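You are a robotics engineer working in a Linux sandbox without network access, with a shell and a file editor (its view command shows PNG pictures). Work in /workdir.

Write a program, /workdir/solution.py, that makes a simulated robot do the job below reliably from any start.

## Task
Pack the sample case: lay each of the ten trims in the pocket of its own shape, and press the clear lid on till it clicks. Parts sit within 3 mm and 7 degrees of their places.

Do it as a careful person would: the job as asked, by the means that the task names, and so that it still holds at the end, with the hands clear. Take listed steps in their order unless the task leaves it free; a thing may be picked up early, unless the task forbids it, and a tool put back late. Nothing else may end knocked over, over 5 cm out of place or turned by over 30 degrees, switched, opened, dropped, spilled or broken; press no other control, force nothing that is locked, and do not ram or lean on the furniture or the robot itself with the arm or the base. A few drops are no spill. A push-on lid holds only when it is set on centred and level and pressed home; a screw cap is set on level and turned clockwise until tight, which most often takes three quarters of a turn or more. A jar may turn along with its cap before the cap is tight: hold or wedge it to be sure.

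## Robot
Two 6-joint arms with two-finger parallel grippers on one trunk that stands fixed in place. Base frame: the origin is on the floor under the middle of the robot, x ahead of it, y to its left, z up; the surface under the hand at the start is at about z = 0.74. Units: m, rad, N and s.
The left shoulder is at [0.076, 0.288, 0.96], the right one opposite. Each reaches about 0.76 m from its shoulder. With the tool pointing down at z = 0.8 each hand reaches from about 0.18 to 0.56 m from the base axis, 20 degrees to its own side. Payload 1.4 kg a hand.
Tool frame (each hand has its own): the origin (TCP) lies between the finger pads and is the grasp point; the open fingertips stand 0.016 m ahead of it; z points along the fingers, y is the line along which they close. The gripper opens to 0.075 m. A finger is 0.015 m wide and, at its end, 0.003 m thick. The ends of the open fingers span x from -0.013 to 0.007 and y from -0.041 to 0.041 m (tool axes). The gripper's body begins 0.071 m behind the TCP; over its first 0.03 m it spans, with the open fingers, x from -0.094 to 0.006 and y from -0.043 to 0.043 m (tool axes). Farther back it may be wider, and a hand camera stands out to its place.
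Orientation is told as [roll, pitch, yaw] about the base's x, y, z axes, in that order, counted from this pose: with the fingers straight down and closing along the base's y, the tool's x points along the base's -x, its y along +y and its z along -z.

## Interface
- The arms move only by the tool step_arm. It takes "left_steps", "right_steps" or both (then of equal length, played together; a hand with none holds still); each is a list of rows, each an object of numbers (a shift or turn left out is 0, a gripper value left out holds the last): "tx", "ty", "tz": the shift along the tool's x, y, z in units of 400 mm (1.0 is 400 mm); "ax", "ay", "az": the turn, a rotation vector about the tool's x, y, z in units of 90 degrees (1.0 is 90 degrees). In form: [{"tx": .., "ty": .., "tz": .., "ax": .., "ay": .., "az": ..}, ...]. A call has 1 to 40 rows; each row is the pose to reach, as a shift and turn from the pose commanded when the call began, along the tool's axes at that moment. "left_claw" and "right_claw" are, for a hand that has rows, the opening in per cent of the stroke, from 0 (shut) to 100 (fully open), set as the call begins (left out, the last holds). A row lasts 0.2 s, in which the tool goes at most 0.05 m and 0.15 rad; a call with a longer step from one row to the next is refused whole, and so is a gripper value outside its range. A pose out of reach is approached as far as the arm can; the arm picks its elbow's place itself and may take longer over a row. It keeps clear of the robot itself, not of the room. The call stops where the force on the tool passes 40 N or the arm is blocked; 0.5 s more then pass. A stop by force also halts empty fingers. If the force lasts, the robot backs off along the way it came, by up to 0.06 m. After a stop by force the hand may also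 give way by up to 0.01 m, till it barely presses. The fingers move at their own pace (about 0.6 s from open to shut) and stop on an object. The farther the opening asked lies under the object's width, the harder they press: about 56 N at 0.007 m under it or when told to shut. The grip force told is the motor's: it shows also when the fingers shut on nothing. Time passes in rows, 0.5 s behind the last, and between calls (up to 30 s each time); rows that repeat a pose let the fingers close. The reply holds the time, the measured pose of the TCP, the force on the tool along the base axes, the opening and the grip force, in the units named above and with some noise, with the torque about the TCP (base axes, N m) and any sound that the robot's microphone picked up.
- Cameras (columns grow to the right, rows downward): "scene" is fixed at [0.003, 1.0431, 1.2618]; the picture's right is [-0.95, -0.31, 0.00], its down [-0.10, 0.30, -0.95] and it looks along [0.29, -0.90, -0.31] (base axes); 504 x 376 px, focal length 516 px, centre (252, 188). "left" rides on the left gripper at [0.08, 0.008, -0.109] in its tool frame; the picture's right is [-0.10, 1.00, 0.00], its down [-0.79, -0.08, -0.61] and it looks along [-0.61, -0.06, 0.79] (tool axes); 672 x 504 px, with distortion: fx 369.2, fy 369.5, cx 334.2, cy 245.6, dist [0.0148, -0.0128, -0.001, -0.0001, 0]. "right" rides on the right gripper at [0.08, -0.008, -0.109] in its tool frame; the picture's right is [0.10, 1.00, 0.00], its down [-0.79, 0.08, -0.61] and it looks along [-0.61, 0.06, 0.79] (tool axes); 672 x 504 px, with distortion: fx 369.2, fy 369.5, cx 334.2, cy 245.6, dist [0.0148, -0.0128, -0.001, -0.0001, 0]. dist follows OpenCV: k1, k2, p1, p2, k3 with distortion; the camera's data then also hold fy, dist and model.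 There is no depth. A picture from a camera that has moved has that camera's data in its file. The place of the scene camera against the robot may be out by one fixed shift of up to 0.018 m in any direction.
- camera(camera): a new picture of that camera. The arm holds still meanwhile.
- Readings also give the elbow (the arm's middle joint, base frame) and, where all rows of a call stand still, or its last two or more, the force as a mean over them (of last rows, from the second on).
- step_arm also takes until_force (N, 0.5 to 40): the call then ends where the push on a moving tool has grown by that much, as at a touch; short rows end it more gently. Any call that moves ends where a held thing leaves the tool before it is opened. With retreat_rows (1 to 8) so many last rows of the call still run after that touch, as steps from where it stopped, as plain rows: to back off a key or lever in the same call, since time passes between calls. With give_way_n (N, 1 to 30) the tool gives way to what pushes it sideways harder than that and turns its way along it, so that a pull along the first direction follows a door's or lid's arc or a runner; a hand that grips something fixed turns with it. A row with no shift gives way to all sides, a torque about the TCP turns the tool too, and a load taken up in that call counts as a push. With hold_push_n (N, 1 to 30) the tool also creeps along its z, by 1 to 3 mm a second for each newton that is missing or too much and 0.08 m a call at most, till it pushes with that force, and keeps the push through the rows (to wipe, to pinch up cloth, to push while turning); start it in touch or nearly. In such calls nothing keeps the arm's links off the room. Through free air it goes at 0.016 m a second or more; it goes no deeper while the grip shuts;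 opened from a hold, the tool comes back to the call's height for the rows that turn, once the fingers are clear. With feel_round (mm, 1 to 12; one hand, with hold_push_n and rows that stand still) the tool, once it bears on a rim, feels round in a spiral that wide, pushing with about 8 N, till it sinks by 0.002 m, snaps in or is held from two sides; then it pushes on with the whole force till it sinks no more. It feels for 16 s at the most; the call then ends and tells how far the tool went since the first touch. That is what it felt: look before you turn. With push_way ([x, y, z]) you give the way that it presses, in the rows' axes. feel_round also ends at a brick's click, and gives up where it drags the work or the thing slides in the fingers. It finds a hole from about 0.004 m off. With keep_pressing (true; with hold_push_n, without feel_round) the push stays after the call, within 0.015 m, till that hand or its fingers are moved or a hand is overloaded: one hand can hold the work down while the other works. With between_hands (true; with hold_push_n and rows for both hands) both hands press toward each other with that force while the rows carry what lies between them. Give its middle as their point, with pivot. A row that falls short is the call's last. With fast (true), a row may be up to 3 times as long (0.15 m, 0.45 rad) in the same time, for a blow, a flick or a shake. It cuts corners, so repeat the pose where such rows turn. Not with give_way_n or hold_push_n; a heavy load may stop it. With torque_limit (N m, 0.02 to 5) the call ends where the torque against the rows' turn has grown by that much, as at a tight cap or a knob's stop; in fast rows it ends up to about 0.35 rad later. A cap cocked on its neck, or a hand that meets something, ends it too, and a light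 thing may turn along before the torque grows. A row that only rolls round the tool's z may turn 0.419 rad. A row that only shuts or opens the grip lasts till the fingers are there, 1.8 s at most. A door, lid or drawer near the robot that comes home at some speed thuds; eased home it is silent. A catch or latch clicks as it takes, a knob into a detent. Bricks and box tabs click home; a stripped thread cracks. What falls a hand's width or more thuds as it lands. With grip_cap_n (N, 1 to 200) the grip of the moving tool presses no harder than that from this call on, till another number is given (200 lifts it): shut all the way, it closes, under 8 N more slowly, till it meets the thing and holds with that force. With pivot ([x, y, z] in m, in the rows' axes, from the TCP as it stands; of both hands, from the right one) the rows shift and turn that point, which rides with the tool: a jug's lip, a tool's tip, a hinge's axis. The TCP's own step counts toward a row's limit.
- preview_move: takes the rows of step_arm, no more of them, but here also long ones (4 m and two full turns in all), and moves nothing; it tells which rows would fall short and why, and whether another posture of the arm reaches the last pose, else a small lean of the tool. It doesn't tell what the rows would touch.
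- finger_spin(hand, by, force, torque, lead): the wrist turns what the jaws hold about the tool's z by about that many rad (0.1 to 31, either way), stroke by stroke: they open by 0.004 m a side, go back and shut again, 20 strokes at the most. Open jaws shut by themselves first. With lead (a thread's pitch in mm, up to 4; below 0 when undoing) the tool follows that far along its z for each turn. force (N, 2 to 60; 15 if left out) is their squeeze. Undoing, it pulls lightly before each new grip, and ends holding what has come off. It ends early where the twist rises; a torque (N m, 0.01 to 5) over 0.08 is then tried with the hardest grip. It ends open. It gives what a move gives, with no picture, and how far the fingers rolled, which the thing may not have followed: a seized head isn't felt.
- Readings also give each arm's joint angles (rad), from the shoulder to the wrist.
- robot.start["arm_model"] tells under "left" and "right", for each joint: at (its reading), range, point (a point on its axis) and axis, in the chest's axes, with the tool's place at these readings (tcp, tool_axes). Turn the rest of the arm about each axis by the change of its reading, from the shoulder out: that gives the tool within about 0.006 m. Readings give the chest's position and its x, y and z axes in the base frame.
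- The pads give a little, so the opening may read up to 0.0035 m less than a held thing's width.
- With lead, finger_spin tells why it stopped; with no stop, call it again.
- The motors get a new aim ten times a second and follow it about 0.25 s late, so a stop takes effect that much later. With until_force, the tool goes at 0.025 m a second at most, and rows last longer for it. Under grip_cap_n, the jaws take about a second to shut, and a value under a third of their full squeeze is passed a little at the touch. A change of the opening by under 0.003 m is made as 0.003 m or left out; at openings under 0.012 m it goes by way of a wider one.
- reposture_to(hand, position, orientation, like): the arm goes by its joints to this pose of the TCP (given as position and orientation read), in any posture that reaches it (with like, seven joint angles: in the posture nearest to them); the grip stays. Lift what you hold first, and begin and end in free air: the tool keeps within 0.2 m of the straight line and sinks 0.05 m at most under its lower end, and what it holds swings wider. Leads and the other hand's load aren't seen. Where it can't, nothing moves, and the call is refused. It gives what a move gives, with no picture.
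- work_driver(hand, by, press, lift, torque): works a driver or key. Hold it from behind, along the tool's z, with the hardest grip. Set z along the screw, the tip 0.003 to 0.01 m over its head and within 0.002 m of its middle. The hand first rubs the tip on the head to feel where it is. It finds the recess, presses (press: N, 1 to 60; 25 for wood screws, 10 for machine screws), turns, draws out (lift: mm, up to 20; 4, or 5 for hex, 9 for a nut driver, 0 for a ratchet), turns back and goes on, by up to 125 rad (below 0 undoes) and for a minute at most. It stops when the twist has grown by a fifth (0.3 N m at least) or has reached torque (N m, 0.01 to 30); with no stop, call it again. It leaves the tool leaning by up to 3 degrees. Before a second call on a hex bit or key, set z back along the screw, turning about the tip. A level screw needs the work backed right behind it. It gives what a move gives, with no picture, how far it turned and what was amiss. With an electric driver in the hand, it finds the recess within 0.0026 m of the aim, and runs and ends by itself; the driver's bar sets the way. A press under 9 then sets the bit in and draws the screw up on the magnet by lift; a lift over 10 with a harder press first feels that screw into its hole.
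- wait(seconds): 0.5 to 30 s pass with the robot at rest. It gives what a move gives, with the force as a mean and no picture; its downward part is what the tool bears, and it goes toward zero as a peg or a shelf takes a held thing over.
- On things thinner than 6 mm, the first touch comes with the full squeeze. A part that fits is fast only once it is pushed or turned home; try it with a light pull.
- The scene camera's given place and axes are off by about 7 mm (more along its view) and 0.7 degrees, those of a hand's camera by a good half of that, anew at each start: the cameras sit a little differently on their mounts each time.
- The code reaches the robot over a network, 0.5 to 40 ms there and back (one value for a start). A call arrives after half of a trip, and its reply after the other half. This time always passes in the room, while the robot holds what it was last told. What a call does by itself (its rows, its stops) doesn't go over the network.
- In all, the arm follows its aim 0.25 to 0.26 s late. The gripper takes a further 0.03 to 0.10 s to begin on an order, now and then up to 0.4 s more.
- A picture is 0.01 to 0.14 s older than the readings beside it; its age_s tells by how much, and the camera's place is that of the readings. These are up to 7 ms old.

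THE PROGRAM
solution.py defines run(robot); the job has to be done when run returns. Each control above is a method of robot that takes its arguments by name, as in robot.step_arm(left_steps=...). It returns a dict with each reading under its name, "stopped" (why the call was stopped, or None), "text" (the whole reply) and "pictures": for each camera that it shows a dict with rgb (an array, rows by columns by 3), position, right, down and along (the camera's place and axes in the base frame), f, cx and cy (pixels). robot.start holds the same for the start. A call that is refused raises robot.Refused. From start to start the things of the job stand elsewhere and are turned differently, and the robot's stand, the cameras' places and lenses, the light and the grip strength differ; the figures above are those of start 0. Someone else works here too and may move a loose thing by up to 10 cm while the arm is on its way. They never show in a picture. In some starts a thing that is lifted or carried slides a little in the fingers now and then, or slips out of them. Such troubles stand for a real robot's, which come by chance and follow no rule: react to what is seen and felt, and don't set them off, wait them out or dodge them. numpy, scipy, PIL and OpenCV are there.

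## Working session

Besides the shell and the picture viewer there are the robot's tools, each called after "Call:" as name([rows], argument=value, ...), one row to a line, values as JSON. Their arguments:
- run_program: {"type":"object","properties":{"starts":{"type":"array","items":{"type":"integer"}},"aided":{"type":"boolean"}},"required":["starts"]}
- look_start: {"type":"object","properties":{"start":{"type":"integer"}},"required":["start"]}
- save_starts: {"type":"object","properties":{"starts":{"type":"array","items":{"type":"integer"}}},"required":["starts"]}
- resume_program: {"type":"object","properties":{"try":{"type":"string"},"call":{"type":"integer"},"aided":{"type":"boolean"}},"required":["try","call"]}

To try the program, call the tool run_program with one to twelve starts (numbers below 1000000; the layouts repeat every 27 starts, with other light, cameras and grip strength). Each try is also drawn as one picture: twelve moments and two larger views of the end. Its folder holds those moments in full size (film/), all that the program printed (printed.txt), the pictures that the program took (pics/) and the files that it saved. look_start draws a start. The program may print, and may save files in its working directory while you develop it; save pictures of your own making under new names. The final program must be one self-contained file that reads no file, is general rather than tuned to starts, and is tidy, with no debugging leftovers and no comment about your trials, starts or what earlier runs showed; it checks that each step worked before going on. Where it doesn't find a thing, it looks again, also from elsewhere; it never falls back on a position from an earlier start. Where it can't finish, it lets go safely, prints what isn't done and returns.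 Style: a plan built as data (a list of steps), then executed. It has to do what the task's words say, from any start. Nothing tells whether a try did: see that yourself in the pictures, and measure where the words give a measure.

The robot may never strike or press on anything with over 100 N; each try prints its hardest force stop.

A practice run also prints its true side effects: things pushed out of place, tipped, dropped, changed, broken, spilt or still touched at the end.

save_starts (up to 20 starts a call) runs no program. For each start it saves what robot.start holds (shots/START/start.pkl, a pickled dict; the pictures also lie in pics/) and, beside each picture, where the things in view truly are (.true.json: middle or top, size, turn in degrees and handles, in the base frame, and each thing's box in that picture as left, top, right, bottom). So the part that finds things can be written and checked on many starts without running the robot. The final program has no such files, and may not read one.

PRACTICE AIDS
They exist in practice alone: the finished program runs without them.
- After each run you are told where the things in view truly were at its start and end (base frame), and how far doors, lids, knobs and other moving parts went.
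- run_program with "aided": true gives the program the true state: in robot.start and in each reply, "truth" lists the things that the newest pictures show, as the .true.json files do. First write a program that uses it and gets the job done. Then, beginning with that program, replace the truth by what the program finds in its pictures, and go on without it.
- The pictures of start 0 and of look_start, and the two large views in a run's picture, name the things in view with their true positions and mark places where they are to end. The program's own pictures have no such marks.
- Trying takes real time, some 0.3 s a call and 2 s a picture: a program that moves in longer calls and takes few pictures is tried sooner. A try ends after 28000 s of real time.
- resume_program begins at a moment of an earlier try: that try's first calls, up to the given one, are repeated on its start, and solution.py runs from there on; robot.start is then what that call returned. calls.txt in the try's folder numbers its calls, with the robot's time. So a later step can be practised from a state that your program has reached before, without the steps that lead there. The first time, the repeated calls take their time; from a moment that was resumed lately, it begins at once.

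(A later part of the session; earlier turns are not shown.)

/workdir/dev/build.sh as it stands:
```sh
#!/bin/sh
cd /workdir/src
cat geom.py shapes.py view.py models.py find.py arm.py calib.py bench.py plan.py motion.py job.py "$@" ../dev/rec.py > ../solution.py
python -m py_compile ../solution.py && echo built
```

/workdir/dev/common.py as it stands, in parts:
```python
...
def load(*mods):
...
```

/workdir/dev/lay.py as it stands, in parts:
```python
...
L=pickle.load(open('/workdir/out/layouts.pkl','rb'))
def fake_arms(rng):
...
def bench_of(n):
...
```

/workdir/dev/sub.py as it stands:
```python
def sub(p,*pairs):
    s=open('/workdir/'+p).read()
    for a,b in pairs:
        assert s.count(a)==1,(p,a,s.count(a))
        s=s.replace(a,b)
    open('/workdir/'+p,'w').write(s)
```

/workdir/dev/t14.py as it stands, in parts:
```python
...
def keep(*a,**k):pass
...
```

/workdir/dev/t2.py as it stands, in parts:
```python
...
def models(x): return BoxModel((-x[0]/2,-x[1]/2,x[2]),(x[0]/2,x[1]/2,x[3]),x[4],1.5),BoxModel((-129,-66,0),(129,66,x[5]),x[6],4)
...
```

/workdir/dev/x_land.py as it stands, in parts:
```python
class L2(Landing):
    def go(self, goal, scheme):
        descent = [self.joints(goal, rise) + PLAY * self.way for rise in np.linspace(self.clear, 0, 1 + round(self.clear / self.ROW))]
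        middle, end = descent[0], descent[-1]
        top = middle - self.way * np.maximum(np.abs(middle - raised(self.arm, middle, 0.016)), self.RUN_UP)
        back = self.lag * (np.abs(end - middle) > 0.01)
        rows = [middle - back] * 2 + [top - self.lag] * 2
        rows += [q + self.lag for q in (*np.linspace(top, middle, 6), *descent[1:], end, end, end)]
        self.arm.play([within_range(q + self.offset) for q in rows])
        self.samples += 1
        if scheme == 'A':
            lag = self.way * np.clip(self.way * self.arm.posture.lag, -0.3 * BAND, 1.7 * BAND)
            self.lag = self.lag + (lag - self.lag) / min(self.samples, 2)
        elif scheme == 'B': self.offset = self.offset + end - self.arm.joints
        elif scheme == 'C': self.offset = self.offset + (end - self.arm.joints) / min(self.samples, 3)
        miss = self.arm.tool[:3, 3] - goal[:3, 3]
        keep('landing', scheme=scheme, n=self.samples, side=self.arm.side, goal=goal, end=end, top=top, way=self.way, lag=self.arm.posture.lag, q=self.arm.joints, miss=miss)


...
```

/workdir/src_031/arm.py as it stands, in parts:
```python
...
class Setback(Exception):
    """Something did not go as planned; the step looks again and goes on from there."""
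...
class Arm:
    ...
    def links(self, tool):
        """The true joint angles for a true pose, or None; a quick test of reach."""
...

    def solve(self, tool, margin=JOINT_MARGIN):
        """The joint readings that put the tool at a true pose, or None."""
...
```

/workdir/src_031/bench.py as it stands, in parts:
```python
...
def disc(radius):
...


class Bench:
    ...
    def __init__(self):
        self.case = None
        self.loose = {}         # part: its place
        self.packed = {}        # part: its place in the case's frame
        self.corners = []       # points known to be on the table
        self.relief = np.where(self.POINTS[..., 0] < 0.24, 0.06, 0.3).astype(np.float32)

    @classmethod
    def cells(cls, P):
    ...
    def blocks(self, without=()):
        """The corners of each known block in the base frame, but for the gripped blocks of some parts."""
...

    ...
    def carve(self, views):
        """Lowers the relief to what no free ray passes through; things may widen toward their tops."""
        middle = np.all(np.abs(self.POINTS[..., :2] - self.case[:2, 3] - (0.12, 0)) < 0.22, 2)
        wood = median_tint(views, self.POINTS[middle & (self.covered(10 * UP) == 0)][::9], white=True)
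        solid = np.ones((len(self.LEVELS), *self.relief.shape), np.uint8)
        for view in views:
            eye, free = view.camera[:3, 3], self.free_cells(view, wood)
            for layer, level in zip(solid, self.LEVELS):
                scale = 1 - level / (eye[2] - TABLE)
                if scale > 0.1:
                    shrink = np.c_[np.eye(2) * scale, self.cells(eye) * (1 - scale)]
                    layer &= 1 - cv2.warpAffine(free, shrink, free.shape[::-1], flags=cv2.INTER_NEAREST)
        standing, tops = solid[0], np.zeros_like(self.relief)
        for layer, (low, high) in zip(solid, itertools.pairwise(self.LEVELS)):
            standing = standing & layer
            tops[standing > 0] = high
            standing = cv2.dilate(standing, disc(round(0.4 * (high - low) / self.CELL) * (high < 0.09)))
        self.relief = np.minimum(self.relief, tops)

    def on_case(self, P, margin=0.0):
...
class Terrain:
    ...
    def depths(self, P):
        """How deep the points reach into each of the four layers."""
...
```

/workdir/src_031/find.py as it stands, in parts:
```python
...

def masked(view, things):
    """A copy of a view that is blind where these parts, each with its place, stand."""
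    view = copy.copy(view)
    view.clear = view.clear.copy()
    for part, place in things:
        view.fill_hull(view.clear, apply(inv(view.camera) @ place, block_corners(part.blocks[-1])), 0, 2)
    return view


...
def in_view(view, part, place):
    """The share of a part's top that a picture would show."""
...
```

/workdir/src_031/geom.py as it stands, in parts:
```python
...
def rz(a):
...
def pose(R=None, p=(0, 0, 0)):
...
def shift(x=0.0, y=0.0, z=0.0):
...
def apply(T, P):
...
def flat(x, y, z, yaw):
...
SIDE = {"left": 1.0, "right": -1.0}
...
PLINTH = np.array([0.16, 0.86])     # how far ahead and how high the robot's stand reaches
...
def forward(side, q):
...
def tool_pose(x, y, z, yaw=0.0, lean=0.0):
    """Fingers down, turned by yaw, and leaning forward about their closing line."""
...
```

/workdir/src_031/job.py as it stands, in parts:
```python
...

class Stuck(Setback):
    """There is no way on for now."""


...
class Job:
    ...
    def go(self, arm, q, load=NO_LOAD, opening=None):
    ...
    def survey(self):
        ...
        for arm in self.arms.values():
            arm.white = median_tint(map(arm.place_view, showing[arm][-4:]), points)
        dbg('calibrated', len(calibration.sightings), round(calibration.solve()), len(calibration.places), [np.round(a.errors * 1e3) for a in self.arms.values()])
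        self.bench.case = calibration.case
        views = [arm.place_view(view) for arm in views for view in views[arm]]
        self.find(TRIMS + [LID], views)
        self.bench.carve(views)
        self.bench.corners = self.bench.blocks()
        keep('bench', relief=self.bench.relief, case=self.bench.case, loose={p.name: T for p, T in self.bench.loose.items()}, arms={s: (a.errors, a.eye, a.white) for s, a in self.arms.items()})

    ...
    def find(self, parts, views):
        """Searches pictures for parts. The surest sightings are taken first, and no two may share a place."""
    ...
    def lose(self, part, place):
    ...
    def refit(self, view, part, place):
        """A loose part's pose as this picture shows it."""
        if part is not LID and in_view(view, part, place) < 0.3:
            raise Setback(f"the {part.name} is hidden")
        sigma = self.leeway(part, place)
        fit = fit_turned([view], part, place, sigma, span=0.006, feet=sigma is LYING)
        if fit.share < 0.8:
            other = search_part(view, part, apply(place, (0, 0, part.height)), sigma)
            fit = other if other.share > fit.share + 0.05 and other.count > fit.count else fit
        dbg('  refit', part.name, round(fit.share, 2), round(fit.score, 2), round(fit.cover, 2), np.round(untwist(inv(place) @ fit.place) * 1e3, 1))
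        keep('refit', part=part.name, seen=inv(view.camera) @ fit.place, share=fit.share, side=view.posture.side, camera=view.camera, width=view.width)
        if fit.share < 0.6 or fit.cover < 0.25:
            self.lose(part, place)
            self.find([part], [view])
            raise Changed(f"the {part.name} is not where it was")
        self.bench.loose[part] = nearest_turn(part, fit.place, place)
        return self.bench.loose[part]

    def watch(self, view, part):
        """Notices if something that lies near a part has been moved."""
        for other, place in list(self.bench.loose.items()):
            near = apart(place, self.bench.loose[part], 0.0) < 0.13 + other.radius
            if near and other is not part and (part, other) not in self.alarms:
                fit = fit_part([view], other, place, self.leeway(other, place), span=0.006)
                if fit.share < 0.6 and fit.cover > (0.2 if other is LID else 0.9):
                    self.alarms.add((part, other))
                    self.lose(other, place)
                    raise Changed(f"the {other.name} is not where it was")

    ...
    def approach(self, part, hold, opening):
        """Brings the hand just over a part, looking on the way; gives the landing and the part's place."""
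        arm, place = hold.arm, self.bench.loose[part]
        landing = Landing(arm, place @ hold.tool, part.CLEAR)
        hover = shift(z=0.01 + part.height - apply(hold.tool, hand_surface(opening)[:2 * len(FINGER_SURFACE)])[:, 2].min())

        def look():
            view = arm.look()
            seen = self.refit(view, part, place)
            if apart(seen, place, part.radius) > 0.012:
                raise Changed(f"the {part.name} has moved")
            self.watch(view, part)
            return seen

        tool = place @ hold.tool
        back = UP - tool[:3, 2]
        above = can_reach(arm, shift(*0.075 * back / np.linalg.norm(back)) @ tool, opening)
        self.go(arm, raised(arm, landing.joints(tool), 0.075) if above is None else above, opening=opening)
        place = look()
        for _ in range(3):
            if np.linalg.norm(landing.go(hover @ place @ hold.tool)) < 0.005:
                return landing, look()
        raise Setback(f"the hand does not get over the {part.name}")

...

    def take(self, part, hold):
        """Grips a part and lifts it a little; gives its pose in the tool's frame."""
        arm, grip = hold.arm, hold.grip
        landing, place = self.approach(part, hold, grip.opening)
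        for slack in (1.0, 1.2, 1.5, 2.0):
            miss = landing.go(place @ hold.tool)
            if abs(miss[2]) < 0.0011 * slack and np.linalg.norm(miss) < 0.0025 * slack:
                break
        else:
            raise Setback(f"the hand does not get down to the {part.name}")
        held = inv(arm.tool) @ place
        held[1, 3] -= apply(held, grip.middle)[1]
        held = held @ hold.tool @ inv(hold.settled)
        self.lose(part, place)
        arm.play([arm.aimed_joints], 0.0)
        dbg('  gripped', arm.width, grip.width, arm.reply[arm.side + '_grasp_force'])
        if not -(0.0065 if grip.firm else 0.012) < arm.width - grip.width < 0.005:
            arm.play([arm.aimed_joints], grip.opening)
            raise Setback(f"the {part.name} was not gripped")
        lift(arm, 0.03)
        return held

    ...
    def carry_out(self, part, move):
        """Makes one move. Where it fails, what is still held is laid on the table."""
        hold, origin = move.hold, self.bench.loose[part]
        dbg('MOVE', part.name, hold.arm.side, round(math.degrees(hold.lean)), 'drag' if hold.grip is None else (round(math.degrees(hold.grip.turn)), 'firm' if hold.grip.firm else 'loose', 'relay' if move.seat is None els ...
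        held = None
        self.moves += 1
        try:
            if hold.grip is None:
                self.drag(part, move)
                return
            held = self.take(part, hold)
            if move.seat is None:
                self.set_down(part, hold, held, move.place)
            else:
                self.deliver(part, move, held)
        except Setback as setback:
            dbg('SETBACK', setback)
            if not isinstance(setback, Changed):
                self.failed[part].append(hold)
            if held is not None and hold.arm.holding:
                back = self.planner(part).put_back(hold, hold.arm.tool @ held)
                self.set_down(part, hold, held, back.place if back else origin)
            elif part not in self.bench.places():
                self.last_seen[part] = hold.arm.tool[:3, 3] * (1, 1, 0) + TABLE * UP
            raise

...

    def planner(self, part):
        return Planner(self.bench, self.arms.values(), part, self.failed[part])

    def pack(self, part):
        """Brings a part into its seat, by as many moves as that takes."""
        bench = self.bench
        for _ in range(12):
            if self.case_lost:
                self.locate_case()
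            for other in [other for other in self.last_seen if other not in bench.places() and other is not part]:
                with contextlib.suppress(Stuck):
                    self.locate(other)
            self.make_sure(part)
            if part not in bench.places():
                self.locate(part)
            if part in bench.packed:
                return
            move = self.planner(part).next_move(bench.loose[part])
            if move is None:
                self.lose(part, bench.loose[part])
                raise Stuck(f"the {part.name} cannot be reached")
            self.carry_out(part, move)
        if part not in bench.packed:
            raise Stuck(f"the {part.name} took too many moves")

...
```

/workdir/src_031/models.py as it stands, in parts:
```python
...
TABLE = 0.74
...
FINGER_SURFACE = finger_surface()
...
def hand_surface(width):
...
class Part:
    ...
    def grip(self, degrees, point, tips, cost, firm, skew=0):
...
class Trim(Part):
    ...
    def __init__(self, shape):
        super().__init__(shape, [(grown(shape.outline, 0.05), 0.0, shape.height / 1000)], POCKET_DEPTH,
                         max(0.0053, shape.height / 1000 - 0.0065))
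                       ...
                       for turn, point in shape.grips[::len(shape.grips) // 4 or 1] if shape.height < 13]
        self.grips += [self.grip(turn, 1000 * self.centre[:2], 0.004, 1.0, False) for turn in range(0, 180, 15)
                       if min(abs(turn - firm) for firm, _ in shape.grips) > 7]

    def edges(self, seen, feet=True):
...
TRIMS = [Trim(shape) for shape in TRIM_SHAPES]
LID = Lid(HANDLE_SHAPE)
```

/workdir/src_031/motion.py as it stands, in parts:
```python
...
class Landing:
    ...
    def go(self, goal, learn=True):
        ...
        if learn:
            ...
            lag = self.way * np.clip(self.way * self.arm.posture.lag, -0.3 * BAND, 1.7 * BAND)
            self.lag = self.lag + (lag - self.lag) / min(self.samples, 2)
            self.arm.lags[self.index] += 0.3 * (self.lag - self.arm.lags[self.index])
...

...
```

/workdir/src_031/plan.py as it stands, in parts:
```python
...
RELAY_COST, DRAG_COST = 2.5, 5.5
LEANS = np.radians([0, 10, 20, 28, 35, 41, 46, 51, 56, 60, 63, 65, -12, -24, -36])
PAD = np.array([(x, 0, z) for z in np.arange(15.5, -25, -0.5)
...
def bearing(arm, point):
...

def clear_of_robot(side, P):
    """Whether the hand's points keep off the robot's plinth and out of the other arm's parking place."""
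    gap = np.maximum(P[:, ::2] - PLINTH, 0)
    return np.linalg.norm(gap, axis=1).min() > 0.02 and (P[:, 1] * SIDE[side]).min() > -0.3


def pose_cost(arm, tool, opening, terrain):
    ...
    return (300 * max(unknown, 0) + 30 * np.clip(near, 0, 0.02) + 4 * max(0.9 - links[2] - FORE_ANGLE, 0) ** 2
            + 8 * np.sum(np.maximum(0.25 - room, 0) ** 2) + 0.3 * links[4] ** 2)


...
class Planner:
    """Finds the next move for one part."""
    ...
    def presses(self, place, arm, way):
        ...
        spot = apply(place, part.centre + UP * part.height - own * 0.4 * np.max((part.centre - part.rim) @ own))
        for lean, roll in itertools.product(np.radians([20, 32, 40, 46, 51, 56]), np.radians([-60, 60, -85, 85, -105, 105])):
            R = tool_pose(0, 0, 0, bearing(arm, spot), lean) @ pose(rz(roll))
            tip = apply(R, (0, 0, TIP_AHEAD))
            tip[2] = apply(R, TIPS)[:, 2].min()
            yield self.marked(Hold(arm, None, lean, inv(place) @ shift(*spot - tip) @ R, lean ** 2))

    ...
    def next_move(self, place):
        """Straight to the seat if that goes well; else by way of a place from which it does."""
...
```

View /workdir/out/m.png

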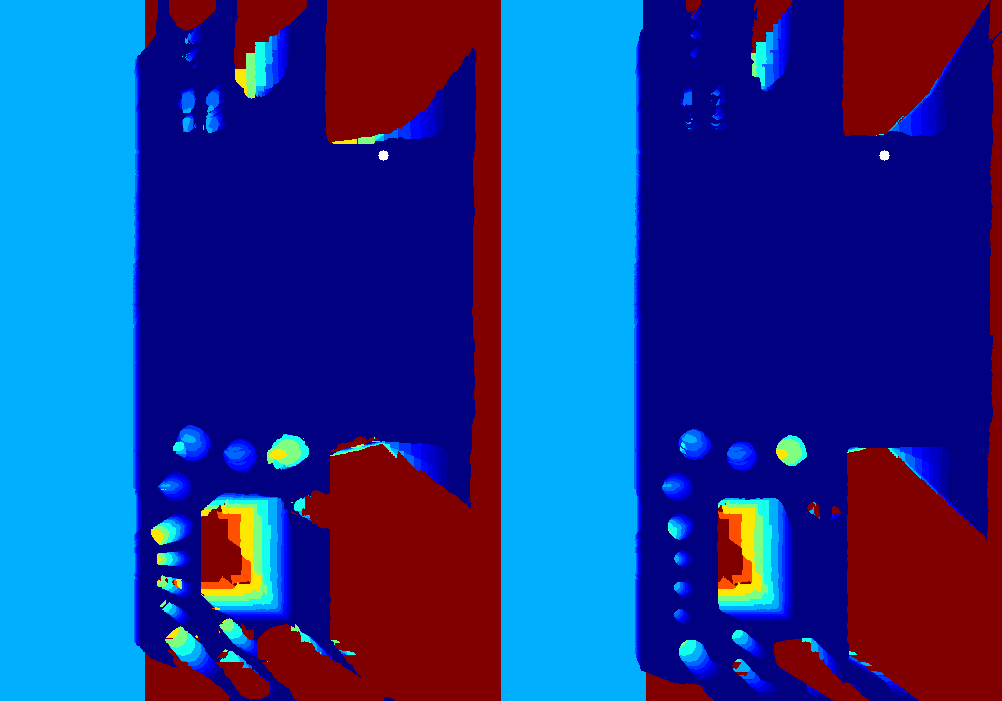

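```bash
cd /workdir; export PYTHONPATH=$PYTHONPATH:dev; cat > /tmp/p.py <<'E'
from sub import sub
sub('src/motion.py',("min(self.samples, 2)","min(self.samples, 3)"))
sub('src/models.py',("""        self.grips += [self.grip(turn, 1000 * self.centre[:2], 0.004, 1.0, False) for turn in range(0, 180, 15)
                       if min(abs(turn - firm) for firm, _ in shape.grips) > 7]
""","""        for turn in np.arange(0, 180, 7.5):
            aslant = min(abs((turn - firm + 90) % 180 - 90) for firm, _ in shape.grips)
            if aslant > 5:
                self.grips.append(self.grip(turn, 1000 * self.centre[:2], 0.004, min(1 + (aslant / 10) ** 2, 4.5), False))
"""))
sub('src/plan.py',("63, 65, -12, -24, -36])","63, 65, -12, -18, -24, -30, -36])"),
("""        for lean, roll in itertools.product(np.radians([20, 32, 40, 46, 51, 56]), np.radians([-60, 60, -85, 85, -105, 105])):
            R = tool_pose(0, 0, 0, bearing(arm, spot), lean) @ pose(rz(roll))
""","""        for angles in itertools.product((0, -25, 25), (20, 32, 40, 46, 51, 56), (-60, 60, -85, 85, -105, 105)):
            turn, lean, roll = np.radians(angles)
            R = tool_pose(0, 0, 0, bearing(arm, spot) + turn, lean) @ pose(rz(roll))
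"""),("@ R, lean ** 2))","@ R, lean ** 2 + 3 * turn ** 2))"))
sub('src/bench.py',("""0.06, 0.3).astype(np.float32)
""","""0.06, 0.3).astype(np.float32)
        self.upright = self.relief      # the same, if nothing widens toward its top
"""),
("""        standing, tops = solid[0], np.zeros_like(self.relief)
        for layer, (low, high) in zip(solid, itertools.pairwise(self.LEVELS)):
            standing = standing & layer
            tops[standing > 0] = high
            standing = cv2.dilate(standing, disc(round(0.4 * (high - low) / self.CELL) * (high < 0.09)))
        self.relief = np.minimum(self.relief, tops)
""","""        self.relief, self.upright = (np.minimum(self.relief, self.tops(solid, flare)) for flare in (0.4, 0.0))

    def tops(self, solid, flare):
        \"\"\"How high the solid cells reach if they stand on the table, and low things widen by so much as they rise.\"\"\"
        standing, tops = solid[0], np.zeros_like(self.relief)
        for layer, (low, high) in zip(solid, itertools.pairwise(self.LEVELS)):
            standing = standing & layer
            tops[standing > 0] = high
            standing = cv2.dilate(standing, disc(round(flare * (high - low) / self.CELL) * (high < 0.09)))
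        return tops

    def narrowed(self):
        \"\"\"A copy that leaves the hands more room.\"\"\"
        bench = copy.copy(self)
        bench.relief = self.upright
        return bench
"""),("passes through; things may widen toward their tops.","passes through."))
sub('src/find.py',("""def masked(view, things):
    \"\"\"A copy of a view that is blind where these parts, each with its place, stand.\"\"\"""","""def masked(view, things, block=-1):
    \"\"\"A copy of a view that is blind where one block of these parts, each with its place, stands.\"\"\""""),("part.blocks[-1])), 0, 2)","part.blocks[block])), 0, 2)"))
sub('src/job.py',("""class Stuck(Setback):""","""class Hidden(Setback):
    \"\"\"A picture cannot show a thing.\"\"\"


class Stuck(Setback):"""),
("""            raise Setback(f"the {part.name} is hidden")""","""            raise Hidden(f"the {part.name} is hidden")"""),
("""        if fit.share < 0.6 or fit.cover < 0.25:
            self.lose(part, place)
""","""        if fit.share < 0.6 or fit.cover < 0.25:
            if self.behind_lid(view, part, place):
                raise Hidden(f"the {part.name} is behind the lid")
            self.lose(part, place)
"""),
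("""    def watch(self, view, part):""","""    def behind_lid(self, view, part, place):
        \"\"\"Whether the lid, which mirrors when seen at a slant, is in the way to a trim on the table.\"\"\"
        lid = self.bench.loose.get(LID)
        return (part is not LID and lid is not None and place[2, 3] < TABLE + 0.003
                and in_view(masked(view, [(LID, lid)], 0), part, place) < 0.8 * in_view(view, part, place))

    def watch(self, view, part):"""),
("""        for _ in range(3):
            if np.linalg.norm(landing.go(hover @ place @ hold.tool)) < 0.005:
                return landing, look()
""","""        for slack in (0.005, 0.005, 0.006, 0.007, 0.008):
            if np.linalg.norm(landing.go(hover @ place @ hold.tool)) < slack:
                with contextlib.suppress(Hidden):
                    place = look()
                return landing, place
"""),
("""    def take(self, part, hold):
        \"\"\"Grips a part and lifts it a little; gives its pose in the tool's frame.\"\"\"""","""    def take(self, part, hold, spare):
        \"\"\"Grips a part, up to `spare` lower than planned, and lifts it a little; gives its pose in the tool's frame.\"\"\""""),
("""        for slack in (1.0, 1.2, 1.5, 2.0):
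            miss = landing.go(place @ hold.tool)
            if abs(miss[2]) < 0.0011 * slack and np.linalg.norm(miss) < 0.0025 * slack:
""","""        for slack in (1.0, 1.2, 1.5, 1.8, 2.0, 2.0, 2.0):
            miss = landing.go(place @ hold.tool)
            if -0.0011 * slack - spare < miss[2] < 0.0011 * slack and np.hypot(*miss[:2]) < 0.0024 * slack:
"""),
("held = self.take(part, hold)","held = self.take(part, hold, 0.002 if move.seat is None else 0.0)"),
("""            move = self.planner(part).next_move(bench.loose[part])
""","""            move = (self.planner(part).next_move(bench.loose[part])
                    or self.planner(part, bench.narrowed()).next_move(bench.loose[part]))
"""),
("""    def planner(self, part):
        return Planner(self.bench, self.arms""","""    def planner(self, part, bench=None):
        return Planner(bench or self.bench, self.arms"""),
("keep('bench', relief=self.bench.relief,","keep('bench', relief=self.bench.relief, upright=self.bench.upright,"))
E
python /tmp/p.py; dev/build.sh
cat > dev/t15.py <<'E'
# planner on true layouts with calibrations of real runs: t15.py layout trim n
from lay import *
E=[]
for run in sorted(glob.glob('runs/03[01]_start*/log.pkl')):
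    try:log,notes=pickle.load(open(run,'rb'));E.append([n[3] for n in notes if n[0]=='bench'][-1]['arms'])
    except Exception: pass
n,name=int(sys.argv[1]),sys.argv[2];part=[p for p in TRIMS+[LID] if p.name.startswith(name)][0]
for e in E:
    b=bench_of(n);arms=fake_arms(np.random.default_rng(0))
    for a in arms:a.errors=e[a.side][0]
    b.packed={p:p.seats[0] for p in TRIMS if p is not part};b.loose={LID:b.loose[LID],part:b.loose[part]}
    t0=time.time();m=Planner(b,arms,part).next_move(b.loose[part])
    print(m and (m.hold.arm.side,round(np.degrees(m.hold.lean)),round(float(m.cost),1),'drag' if m.hold.grip is None else m.hold.grip.firm,m.seat is None),round(time.time()-t0))
E
python dev/t15.py 5 round
```

```text
built
('right', -24, 2.4, True, False) 21
('right', -24, 2.4, True, False) 19
('right', -24, 2.4, True, False) 17
('right', -24, 2.4, True, False) 18
('right', -24, 2.3, True, False) 22
('right', -24, 2.4, True, False) 18
('right', -24, 2.4, True, False) 17
('right', -24, 2.4, True, False) 20
('right', -24, 2.4, True, False) 17
('right', -24, 2.4, True, False) 16
```

```bash
cd /workdir; export PYTHONPATH=$PYTHONPATH:dev; python - <<'E'
from sub import sub
sub('dev/t15.py',("    t0=time.time();","    if len(sys.argv)>3: r=np.random.default_rng().normal(size=3);b.loose[part]=b.loose[part]@flat(r[0]*.002,r[1]*.002,0,r[2]*float(sys.argv[3]))\n    t0=time.time();"))
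E
python dev/t15.py 5 round 1 > /tmp/a.txt & python dev/t15.py 5 round 1 > /tmp/b.txt; wait; paste /tmp/a.txt /tmp/b.txt
```

```text
('right', -24, 2.7, True, False) 21	('right', -24, 2.2, True, False) 20
('right', -24, 2.5, True, False) 18	('right', -24, 3.1, True, False) 19
('right', -24, 4.8, False, True) 16	('right', -24, 2.4, True, False) 16
('right', -24, 3.0, True, False) 19	('right', -24, 2.8, True, False) 19
('right', -24, 2.2, True, False) 22	('left', -18, 2.9, True, False) 23
('right', -24, 1.6, True, False) 18	None 19
('right', -24, 2.5, True, False) 18	('right', -24, 2.7, True, False) 19
('right', -24, 2.0, True, False) 21	('right', -24, 2.8, True, False) 23
None 20	None 20
None 19	('right', -24, 3.0, True, False) 20
```

```bash
cd /workdir; export PYTHONPATH=$PYTHONPATH:dev; python - <<'E'
from sub import sub
sub('src/plan.py',("itertools.product((0, -25, 25), (20,","itertools.product((0, -25, 25, -50, 50), (20,"))
E
python dev/t15.py 5 round 1 > /tmp/a.txt & python dev/t15.py 5 round 1 > /tmp/b.txt; wait; paste /tmp/a.txt /tmp/b.txt
```

```text
('right', -24, 2.8, True, False) 24	('right', -24, 2.7, True, False) 23
('right', -24, 2.5, True, False) 22	('right', -24, 2.6, True, False) 22
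('right', -18, 2.7, True, False) 19	('right', -24, 1.9, True, False) 17
('right', -24, 1.9, True, False) 19	('right', -24, 1.4, True, False) 19
('right', -24, 2.4, True, False) 23	('right', -24, 1.0, True, False) 24
('right', -24, 4.9, False, True) 19	None 19
None 20	('right', -24, 4.2, True, False) 20
('left', 56, 4.1, 'drag', True) 21	('right', -24, 2.9, True, False) 21
('left', 51, 4.5, 'drag', True) 20	('right', -24, 4.3, True, False) 18
('left', 56, 4.5, 'drag', True) 17	('right', -24, 4.8, False, True) 16
```

```bash
cd /workdir; export PYTHONPATH=$PYTHONPATH:dev; cat > dev/t16.py <<'E'
from lay import *
import collections
log,notes=pickle.load(open('runs/031_start32/log.pkl','rb'));e=[n[3] for n in notes if n[0]=='bench'][-1]['arms']
part=TRIMS[1];b=bench_of(5);arms=fake_arms(np.random.default_rng(0))
for a in arms:a.errors=e[a.side][0]
b.packed={p:p.seats[0] for p in TRIMS if p is not part};b.loose={LID:b.loose[LID],part:b.loose[part]}
print({k:v['centre'] for k,v in L[5].items() if np.hypot(v['centre'][0]-.2,v['centre'][1]+.2)<.2})
place=b.loose[part]=shift(-.002,0,0)@b.loose[part];pl=Planner(b,arms,part);a=arms[1]
for lean in (-18,-24,-30,-36):
  for yaw in (-15,-7,0,7,15,22):
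    R=tool_pose(0,0,0,np.radians(yaw),np.radians(lean));tool=shift(*place[:3,3]+(0,0,.005)-apply(R,(0,0,.0155)))@R
    P=apply(tool,hand_surface(.05));gap=np.linalg.norm(np.maximum(P[:,::2]-PLINTH,0),axis=1).min()
    q=[a.solve(shift(z=r)@tool,-.3) for r in (0,.03,.055)]
    print(lean,yaw,'gap %.3f'%gap,pl.terrain.depths(P)[:2].round(3),[None if x is None else (x[2].round(2),x[3].round(2),'%.3f'%np.linalg.norm(np.maximum(apply(forward('right',x),hand_surface(.05))[:,::2]-PLINTH,0),axis=1).min()) for x in q])
E
python dev/t16.py | sed 's/np.float64//g'; ls runs/014*; cat runs/014_start*/printed.txt | head -50 | cut -c1-200
```

```text
{'round ring': [0.197, -0.194, 0.745], 'wedge cord lock': [0.257, -0.143, 0.746], 'triangle ring': [0.396, -0.165, 0.745], 'drum hood': [0.285, -0.287, 0.75]}
-18 -15 gap 0.022 [-0.003 -0.003] [((0.86), (-1.08), '0.019'), ((0.84), (-0.94), '0.019'), ((0.82), (-0.83), '0.020')]
-18 -7 gap 0.025 [-0.003 -0.003] [((0.83), (-1.04), '0.022'), ((0.81), (-0.91), '0.023'), ((0.78), (-0.8), '0.023')]
-18 0 gap 0.025 [-0.003 -0.003] [((0.8), (-1.02), '0.022'), ((0.78), (-0.89), '0.026'), ((0.75), (-0.78), '0.026')]
-18 7 gap 0.025 [-0.003 -0.003] [((0.77), (-1.0), '0.022'), ((0.76), (-0.88), '0.022'), ((0.73), (-0.77), '0.023')]
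-18 15 gap 0.022 [-0.003 -0.003] [((0.75), (-0.98), '0.018'), ((0.74), (-0.86), '0.019'), ((0.71), (-0.75), '0.019')]
-18 22 gap 0.019 [-0.003 -0.003] [((0.74), (-0.97), '0.015'), ((0.72), (-0.85), '0.015'), ((0.7), (-0.74), '0.016')]
-24 -15 gap 0.023 [-0.003 -0.003] [((0.78), (-0.99), '0.019'), ((0.76), (-0.86), '0.019'), ((0.74), (-0.76), '0.020')]
-24 -7 gap 0.026 [-0.003 -0.003] [((0.73), (-0.95), '0.022'), ((0.72), (-0.83), '0.023'), ((0.7), (-0.73), '0.023')]
-24 0 gap 0.030 [-0.003 -0.003] [((0.7), (-0.92), '0.025'), ((0.69), (-0.81), '0.026'), ((0.67), (-0.71), '0.026')]
-24 7 gap 0.026 [-0.003 -0.003] [((0.68), (-0.9), '0.022'), ((0.67), (-0.78), '0.022'), ((0.65), (-0.69), '0.022')]
-24 15 gap 0.023 [-0.003 -0.003] [((0.65), (-0.88), '0.018'), ((0.64), (-0.77), '0.018'), ((0.62), (-0.67), '0.019')]
-24 22 gap 0.020 [-0.003 -0.003] [((0.63), (-0.86), '0.015'), ((0.63), (-0.75), '0.015'), ((0.61), (-0.66), '0.015')]
-30 -15 gap 0.023 [-0.002 -0.002] [((0.69), (-0.89), '0.019'), ((0.68), (-0.78), '0.019'), ((0.67), (-0.69), '0.019')]
-30 -7 gap 0.026 [-0.002 -0.002] [((0.64), (-0.85), '0.022'), ((0.64), (-0.75), '0.022'), ((0.63), (-0.65), '0.023')]
-30 0 gap 0.030 [-0.002 -0.002] [((0.61), (-0.82), '0.025'), ((0.6), (-0.72), '0.025'), ((0.59), (-0.63), '0.026')]
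-30 7 gap 0.026 [-0.002 -0.002] [((0.58), (-0.79), '0.022'), ((0.57), (-0.69), '0.022'), ((0.56), (-0.6), '0.022')]
-30 15 gap 0.023 [-0.002 -0.002] [((0.55), (-0.77), '0.018'), ((0.55), (-0.67), '0.018'), ((0.54), (-0.58), '0.018')]
-30 22 gap 0.020 [-0.002 -0.002] [((0.53), (-0.75), '0.015'), ((0.53), (-0.66), '0.015'), ((0.52), (-0.57), '0.015')]
-36 -15 gap 0.023 [-0.002  0.005] [((0.59), (-0.8), '0.018'), ((0.6), (-0.7), '0.019'), ((0.6), (-0.61), '0.019')]
-36 -7 gap 0.027 [-0.002  0.005] [((0.55), (-0.75), '0.022'), ((0.55), (-0.66), '0.022'), ((0.55), (-0.57), '0.022')]
-36 0 gap 0.030 [-0.002 -0.002] [((0.51), (-0.72), '0.025'), ((0.52), (-0.63), '0.025'), ((0.51), (-0.54), '0.026')]
-36 7 gap 0.027 [-0.002 -0.002] [((0.48), (-0.69), '0.021'), ((0.48), (-0.6), '0.022'), ((0.48), (-0.52), '0.022')]
-36 15 gap 0.023 [-0.002 -0.002] [((0.45), (-0.66), '0.018'), ((0.45), (-0.57), '0.018'), ((0.45), (-0.5), '0.018')]
-36 22 gap 0.020 [-0.002 -0.002] [((0.43), (-0.65), '0.014'), ((0.43), (-0.56), '0.015'), ((0.43), (-0.48), '0.015')]
runs/014_start0:
calls.txt
dbg.txt
film
film.png
log.pkl
pics
prev.pkl
printed.txt
solution.py

runs/014_start8:
calls.txt
dbg.txt
film
film.png
log.pkl
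pics
prev.pkl
printed.txt
solution.py
```

```bash
cd /workdir; export PYTHONPATH=$PYTHONPATH:dev; ls dev; tail -45 runs/014_start0/solution.py | head -0; grep -n "prev.pkl" -B28 runs/014_start0/solution.py | cut -c1-190 | tail -45; grep -l prev.pkl dev/*.py
```

```text
ba.py
bev.py
bev2.py
bh.py
body.py
body2.py
boot.py
build.sh
common.py
desync.py
dims.py
dims2.py
drum.py
end.py
errs.py
far.py
far2.py
far3.py
farlid.py
fing.py
fitsh.py
gam.py
kincal.py
lags.py
land.py
land2.py
lay.py
lay2.py
layouts.py
lidreach.py
mem.py
mkbench.py
mkresume.py
mont.py
moved.py
moves.py
ov.py
pics.py
plan_with_shove.py
plot.py
rec.py
rel.py
rel2.py
saw.py
sb.py
shape.py
stiff.py
sub.py
surv.py
surv2.py
t.py
t10.py
t11.py
t12.py
t13.py
t14.py
t15.py
t16.py
t2.py
t3.py
t4.py
t5.py
t6.py
t7.py
t8.py
t9.py
tints.py
track.py
tri.py
watch.py
why.py
wood.py
x_drag.py
x_land.py
x_lid.py
x_state.py
x_wall.py
1541-        job.pack(part)
1542-    for arm in list(job.busy):
1543-        job.park(arm)
1544-
1545-def run(robot):
1546-    job = Job(robot)
1547-    for arm in job.arms.values():
1548-        job.park(arm)
1549-    rng = np.random.default_rng(int(robot.start['left_position'][0]*1e4))
1550-    out = []
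1551-    for side, arm in job.arms.items():
1552-        s = SIDE[side]
1553-        arm.play([np.array([-0.3 * s, 0.3, -0.3, -0.3, 0, 0])] * 2)
1554-        n = 0
1555-        while n < 350:
1556-            T = tool_pose(rng.uniform(.13, .42), s * rng.uniform(-.36, .42), rng.uniform(.755, .95), rng.uniform(-3.2, 3.2), rng.uniform(-.65, .9))
1557-            q = inverse(side, T, .03)
1558-            if q is None: continue
1559-            n += 1
1560-            path = np.linspace(arm.aimed_joints, q, 13)[1:]
1561-            units = np.repeat((0.4, math.pi / 2), 3)
1562-            rows = [dict(zip(("tx", "ty", "tz", "ax", "ay", "az"), (untwist(inv(arm.aim) @ forward(side, p)) / units).tolist())) for p in path]
1563-            try:
1564-                r = robot._r.preview_move(**{side + '_steps': rows})
1565-                out.append((side, path, r['text']))
1566-            except robot.Refused as e:
1567-                out.append((side, path, 'REFUSED ' + str(e)))
1568-        job.park(arm)
1569:    pickle.dump(out, open('prev.pkl', 'wb'))
dev/body.py
```

```bash
cd /workdir; export PYTHONPATH=$PYTHONPATH:dev; cat dev/body.py; cat > dev/body3.py <<'E'
from common import *
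load('geom','shapes','view','models')
import re
R=[]
for s in (0,8):
    for side,path,text in pickle.load(open(f'runs/014_start{s}/prev.pkl','rb')):
        if 'REFUSED' in text: continue
        m=re.search(r'rows? (\d+)',text) if 'every row' not in text else None
        k=int(m[1])-1 if m else len(path)
        for i,q in enumerate(path[:k+1]):
            if i==k and 'body' not in text: continue
            P=apply(forward(side,q),hand_surface(.075));g=np.linalg.norm(np.maximum(P[:,::2]-PLINTH,0),axis=1);j=g.argmin()
            if q[2]<.75 and g[j]<.035 and abs(P[j,1])<.3:R.append((round(g[j],3),i==k,'finger' if j<2*len(FINGER_SURFACE) else 'body',P[j].round(3).tolist()))
for r in sorted(R):
    if r[0]>0.002: print(*r)
E
python dev/body3.py | head -70
```

```text
from common import *
import re,collections
load('shapes','view','models')
D=[x for n in (0,8) for x in pickle.load(open(f'runs/014_start{n}/prev.pkl','rb'))]
Q=[];Y=[]
for s,p,t in D:
    m=np.array([SIDE[s],1,1,1,SIDE[s],SIDE[s]])
    if 'every' in t: Q+=[q*m for q in p[-4:]];Y+=[0]*4
    elif 'body' in t:
        k=int(re.search(r'row (\d+)',t).group(1))-1
        Q+=[p[k]*m,p[k-1]*m];Y+=[1,0]
        for j in re.search(r'row ([\d, ]+) \(',t).group(1).split(',')[1:]: Q.append(p[int(j)-1]*m);Y.append(1)
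Q=np.array(Q);Y=np.array(Y);pickle.dump((Q,Y),open('out/body.pkl','wb'))
C=[chain('left',q) for q in Q]
im=np.full((900,1400,3),255,np.uint8)
def pl(P,ox,oy,a,b,la,lb,sc=700):
    for o in (0,1):
        for p in P[Y==o]: cv2.circle(im,(int(ox+(p[a]-la)*sc),int(oy-(p[b]-lb)*sc)),1 if o==0 else 2,(200,200,200) if o==0 else (0,0,255),-1)
    for g in np.arange(-1,2,.1):
        x=int(ox+(g-la)*sc);y=int(oy-(g-lb)*sc)
        if ox<=x<ox+400: cv2.line(im,(x,oy),(x,oy-420),(255,200,150));cv2.putText(im,'%.1f'%g,(x,oy),0,.4,(0,0,0))
        if oy-420<y<=oy: cv2.line(im,(ox,y),(ox+400,y),(255,200,150));cv2.putText(im,'%.1f'%g,(ox,y),0,.4,(0,0,0))
E=np.array([c[1][2] for c in C]);W=np.array([c[1][3] for c in C]);W5=np.array([c[1][4] for c in C]);T=np.array([c[0][:3,3] for c in C]);Cm=np.array([apply(c[0],(.088,0,-.119)) for c in C])
pl(E,10,440,0,1,-.1,0);pl(W,470,440,0,1,0,-.3,550);pl(W5,930,440,0,1,0,-.3,550);pl(T,10,890,0,1,0,-.3,550);pl(Cm,470,890,0,1,0,-.3,550);pl(W,930,890,0,2,0,.75)
cv2.imwrite('out/m.png',im)
0.003 False finger [0.163, -0.041, 0.854]
0.003 False finger [0.163, -0.039, 0.862]
0.003 False finger [0.163, -0.005, 0.861]
0.003 False finger [0.163, 0.089, 0.857]
0.004 False body [0.149, -0.138, 0.864]
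0.004 False body [0.159, 0.002, 0.864]
0.004 False body [0.164, -0.092, 0.827]
0.004 False body [0.164, 0.077, 0.816]
0.004 False finger [0.149, 0.119, 0.864]
0.004 False finger [0.163, -0.008, 0.861]
0.004 False finger [0.164, -0.107, 0.856]
0.004 False finger [0.164, -0.047, 0.861]
0.004 True body [0.158, -0.138, 0.864]
0.004 True finger [0.164, 0.058, 0.859]
0.005 False body [0.08, 0.089, 0.865]
0.005 False body [0.165, 0.008, 0.856]
0.005 False finger [0.154, 0.039, 0.865]
0.005 False finger [0.162, -0.088, 0.864]
0.005 False finger [0.164, -0.046, 0.862]
0.005 False finger [0.164, 0.15, 0.863]
0.005 False finger [0.165, -0.193, 0.857]
0.005 False finger [0.165, -0.139, 0.859]
0.005 False finger [0.165, -0.042, 0.857]
0.005 False finger [0.165, -0.023, 0.86]
0.005 False finger [0.165, 0.02, 0.858]
0.005 False finger [0.165, 0.111, 0.86]
0.006 False body [0.166, 0.041, 0.86]
0.006 False finger [0.161, 0.28, 0.866]
0.006 False finger [0.165, 0.096, 0.863]
0.006 False finger [0.166, -0.103, 0.859]
0.006 False finger [0.166, -0.101, 0.858]
0.006 False finger [0.166, 0.068, 0.812]
0.006 False finger [0.166, 0.075, 0.851]
0.007 False finger [0.133, 0.024, 0.867]
0.007 False finger [0.144, 0.099, 0.867]
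0.007 False finger [0.164, -0.065, 0.866]
0.007 False finger [0.167, 0.043, 0.834]
0.008 False body [0.141, -0.024, 0.868]
0.008 False body [0.166, 0.007, 0.865]
0.008 False finger [0.164, 0.08, 0.867]
0.008 False finger [0.168, -0.193, 0.862]
0.008 False finger [0.168, -0.098, 0.859]
0.008 False finger [0.168, -0.043, 0.862]
0.008 False finger [0.168, 0.06, 0.839]
0.008 False finger [0.168, 0.101, 0.858]
0.009 False body [0.142, 0.004, 0.869]
0.009 False finger [0.162, -0.078, 0.869]
0.009 False finger [0.168, -0.01, 0.865]
0.009 False finger [0.169, -0.129, 0.862]
0.009 False finger [0.169, -0.123, 0.861]
0.009 False finger [0.169, -0.112, 0.859]
0.009 False finger [0.169, -0.085, 0.861]
0.009 False finger [0.169, -0.011, 0.857]
0.009 False finger [0.169, 0.094, 0.861]
0.009 False finger [0.169, 0.109, 0.856]
0.01 False body [0.155, -0.048, 0.87]
0.01 False body [0.17, 0.105, 0.854]
0.01 False finger [0.123, -0.16, 0.87]
0.01 False finger [0.15, 0.049, 0.87]
0.01 False finger [0.16, -0.095, 0.87]
0.01 False finger [0.164, 0.078, 0.869]
0.01 False finger [0.165, 0.004, 0.869]
0.01 False finger [0.167, -0.132, 0.867]
0.01 False finger [0.167, -0.062, 0.867]
0.01 False finger [0.17, -0.069, 0.861]
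0.011 False finger [0.15, 0.024, 0.871]
0.011 False finger [0.162, 0.117, 0.87]
0.011 False finger [0.164, -0.208, 0.87]
0.011 False finger [0.168, 0.191, 0.867]
0.011 False finger [0.169, 0.116, 0.866]
```

```bash
cd /workdir; export PYTHONPATH=$PYTHONPATH:dev; python dev/body3.py | grep True | tail -30; python dev/body3.py | awk '$1<0.02 && $NF+0<0.84' | head -30;  python dev/body3.py | grep "finger" | awk '{z=$NF+0; if (z<0.80) print}' | head -20
```

```text
0.004 True body [0.158, -0.138, 0.864]
0.004 True finger [0.164, 0.058, 0.859]
0.004 False body [0.164, -0.092, 0.827]
0.004 False body [0.164, 0.077, 0.816]
0.006 False finger [0.166, 0.068, 0.812]
0.007 False finger [0.167, 0.043, 0.834]
0.008 False finger [0.168, 0.06, 0.839]
0.013 False finger [0.173, 0.227, 0.805]
0.014 False finger [0.174, 0.053, 0.815]
0.016 False finger [0.176, -0.091, 0.823]
0.034 False finger [0.194, -0.029, 0.771]
```

```bash
cd /workdir; export PYTHONPATH=$PYTHONPATH:dev; python - <<'E'
from sub import sub
sub('src/plan.py',("""def clear_of_robot(side, P):
    \"\"\"Whether the hand's points keep off the robot's plinth and out of the other arm's parking place.\"\"\"
    gap = np.maximum(P[:, ::2] - PLINTH, 0)
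    return np.linalg.norm(gap, axis=1).min() > 0.02 and (P[:, 1] * SIDE[side]).min() > -0.3
""","""def plinth_gap(P):
    return np.linalg.norm(np.maximum(P[:, ::2] - PLINTH, 0), axis=1).min()


def clear_of_robot(side, P):
    \"\"\"Whether the hand's points keep off the robot's plinth and out of the other arm's parking place.\"\"\"
    return plinth_gap(P) > 0.013 and (P[:, 1] * SIDE[side]).min() > -0.3
"""),
("""            + 8 * np.sum(np.maximum(0.25 - room, 0) ** 2) + 0.3 * links[4] ** 2)""","""            + 8 * np.sum(np.maximum(0.25 - room, 0) ** 2) + 0.3 * links[4] ** 2 + 200 * max(0.027 - plinth_gap(P), 0))"""))
E
dev/build.sh; python dev/t15.py 5 round 1 > /tmp/a.txt & python dev/t15.py 5 round 1 > /tmp/b.txt; wait; paste /tmp/a.txt /tmp/b.txt
```

```text
built
('right', -24, 2.3, True, False) 21	('right', -24, 3.7, True, False) 23
('right', -24, 3.2, True, False) 20	('right', -24, 3.2, True, False) 20
('right', -24, 2.0, True, False) 16	('right', -18, 2.5, True, False) 17
('right', -24, 3.4, True, False) 20	('right', -24, 1.5, True, False) 19
('right', -24, 3.4, True, False) 25	('right', -24, 3.1, True, False) 24
('right', -24, 2.7, True, False) 19	('right', -24, 3.3, True, False) 19
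('right', -24, 2.9, True, False) 18	('right', -24, 3.1, True, False) 18
('right', -24, 2.9, True, False) 20	('right', -24, 3.0, True, False) 20
('right', -24, 2.2, True, False) 17	('right', -24, 3.4, True, False) 18
('right', -24, 2.0, True, False) 17	('right', -24, 3.0, True, False) 17
```

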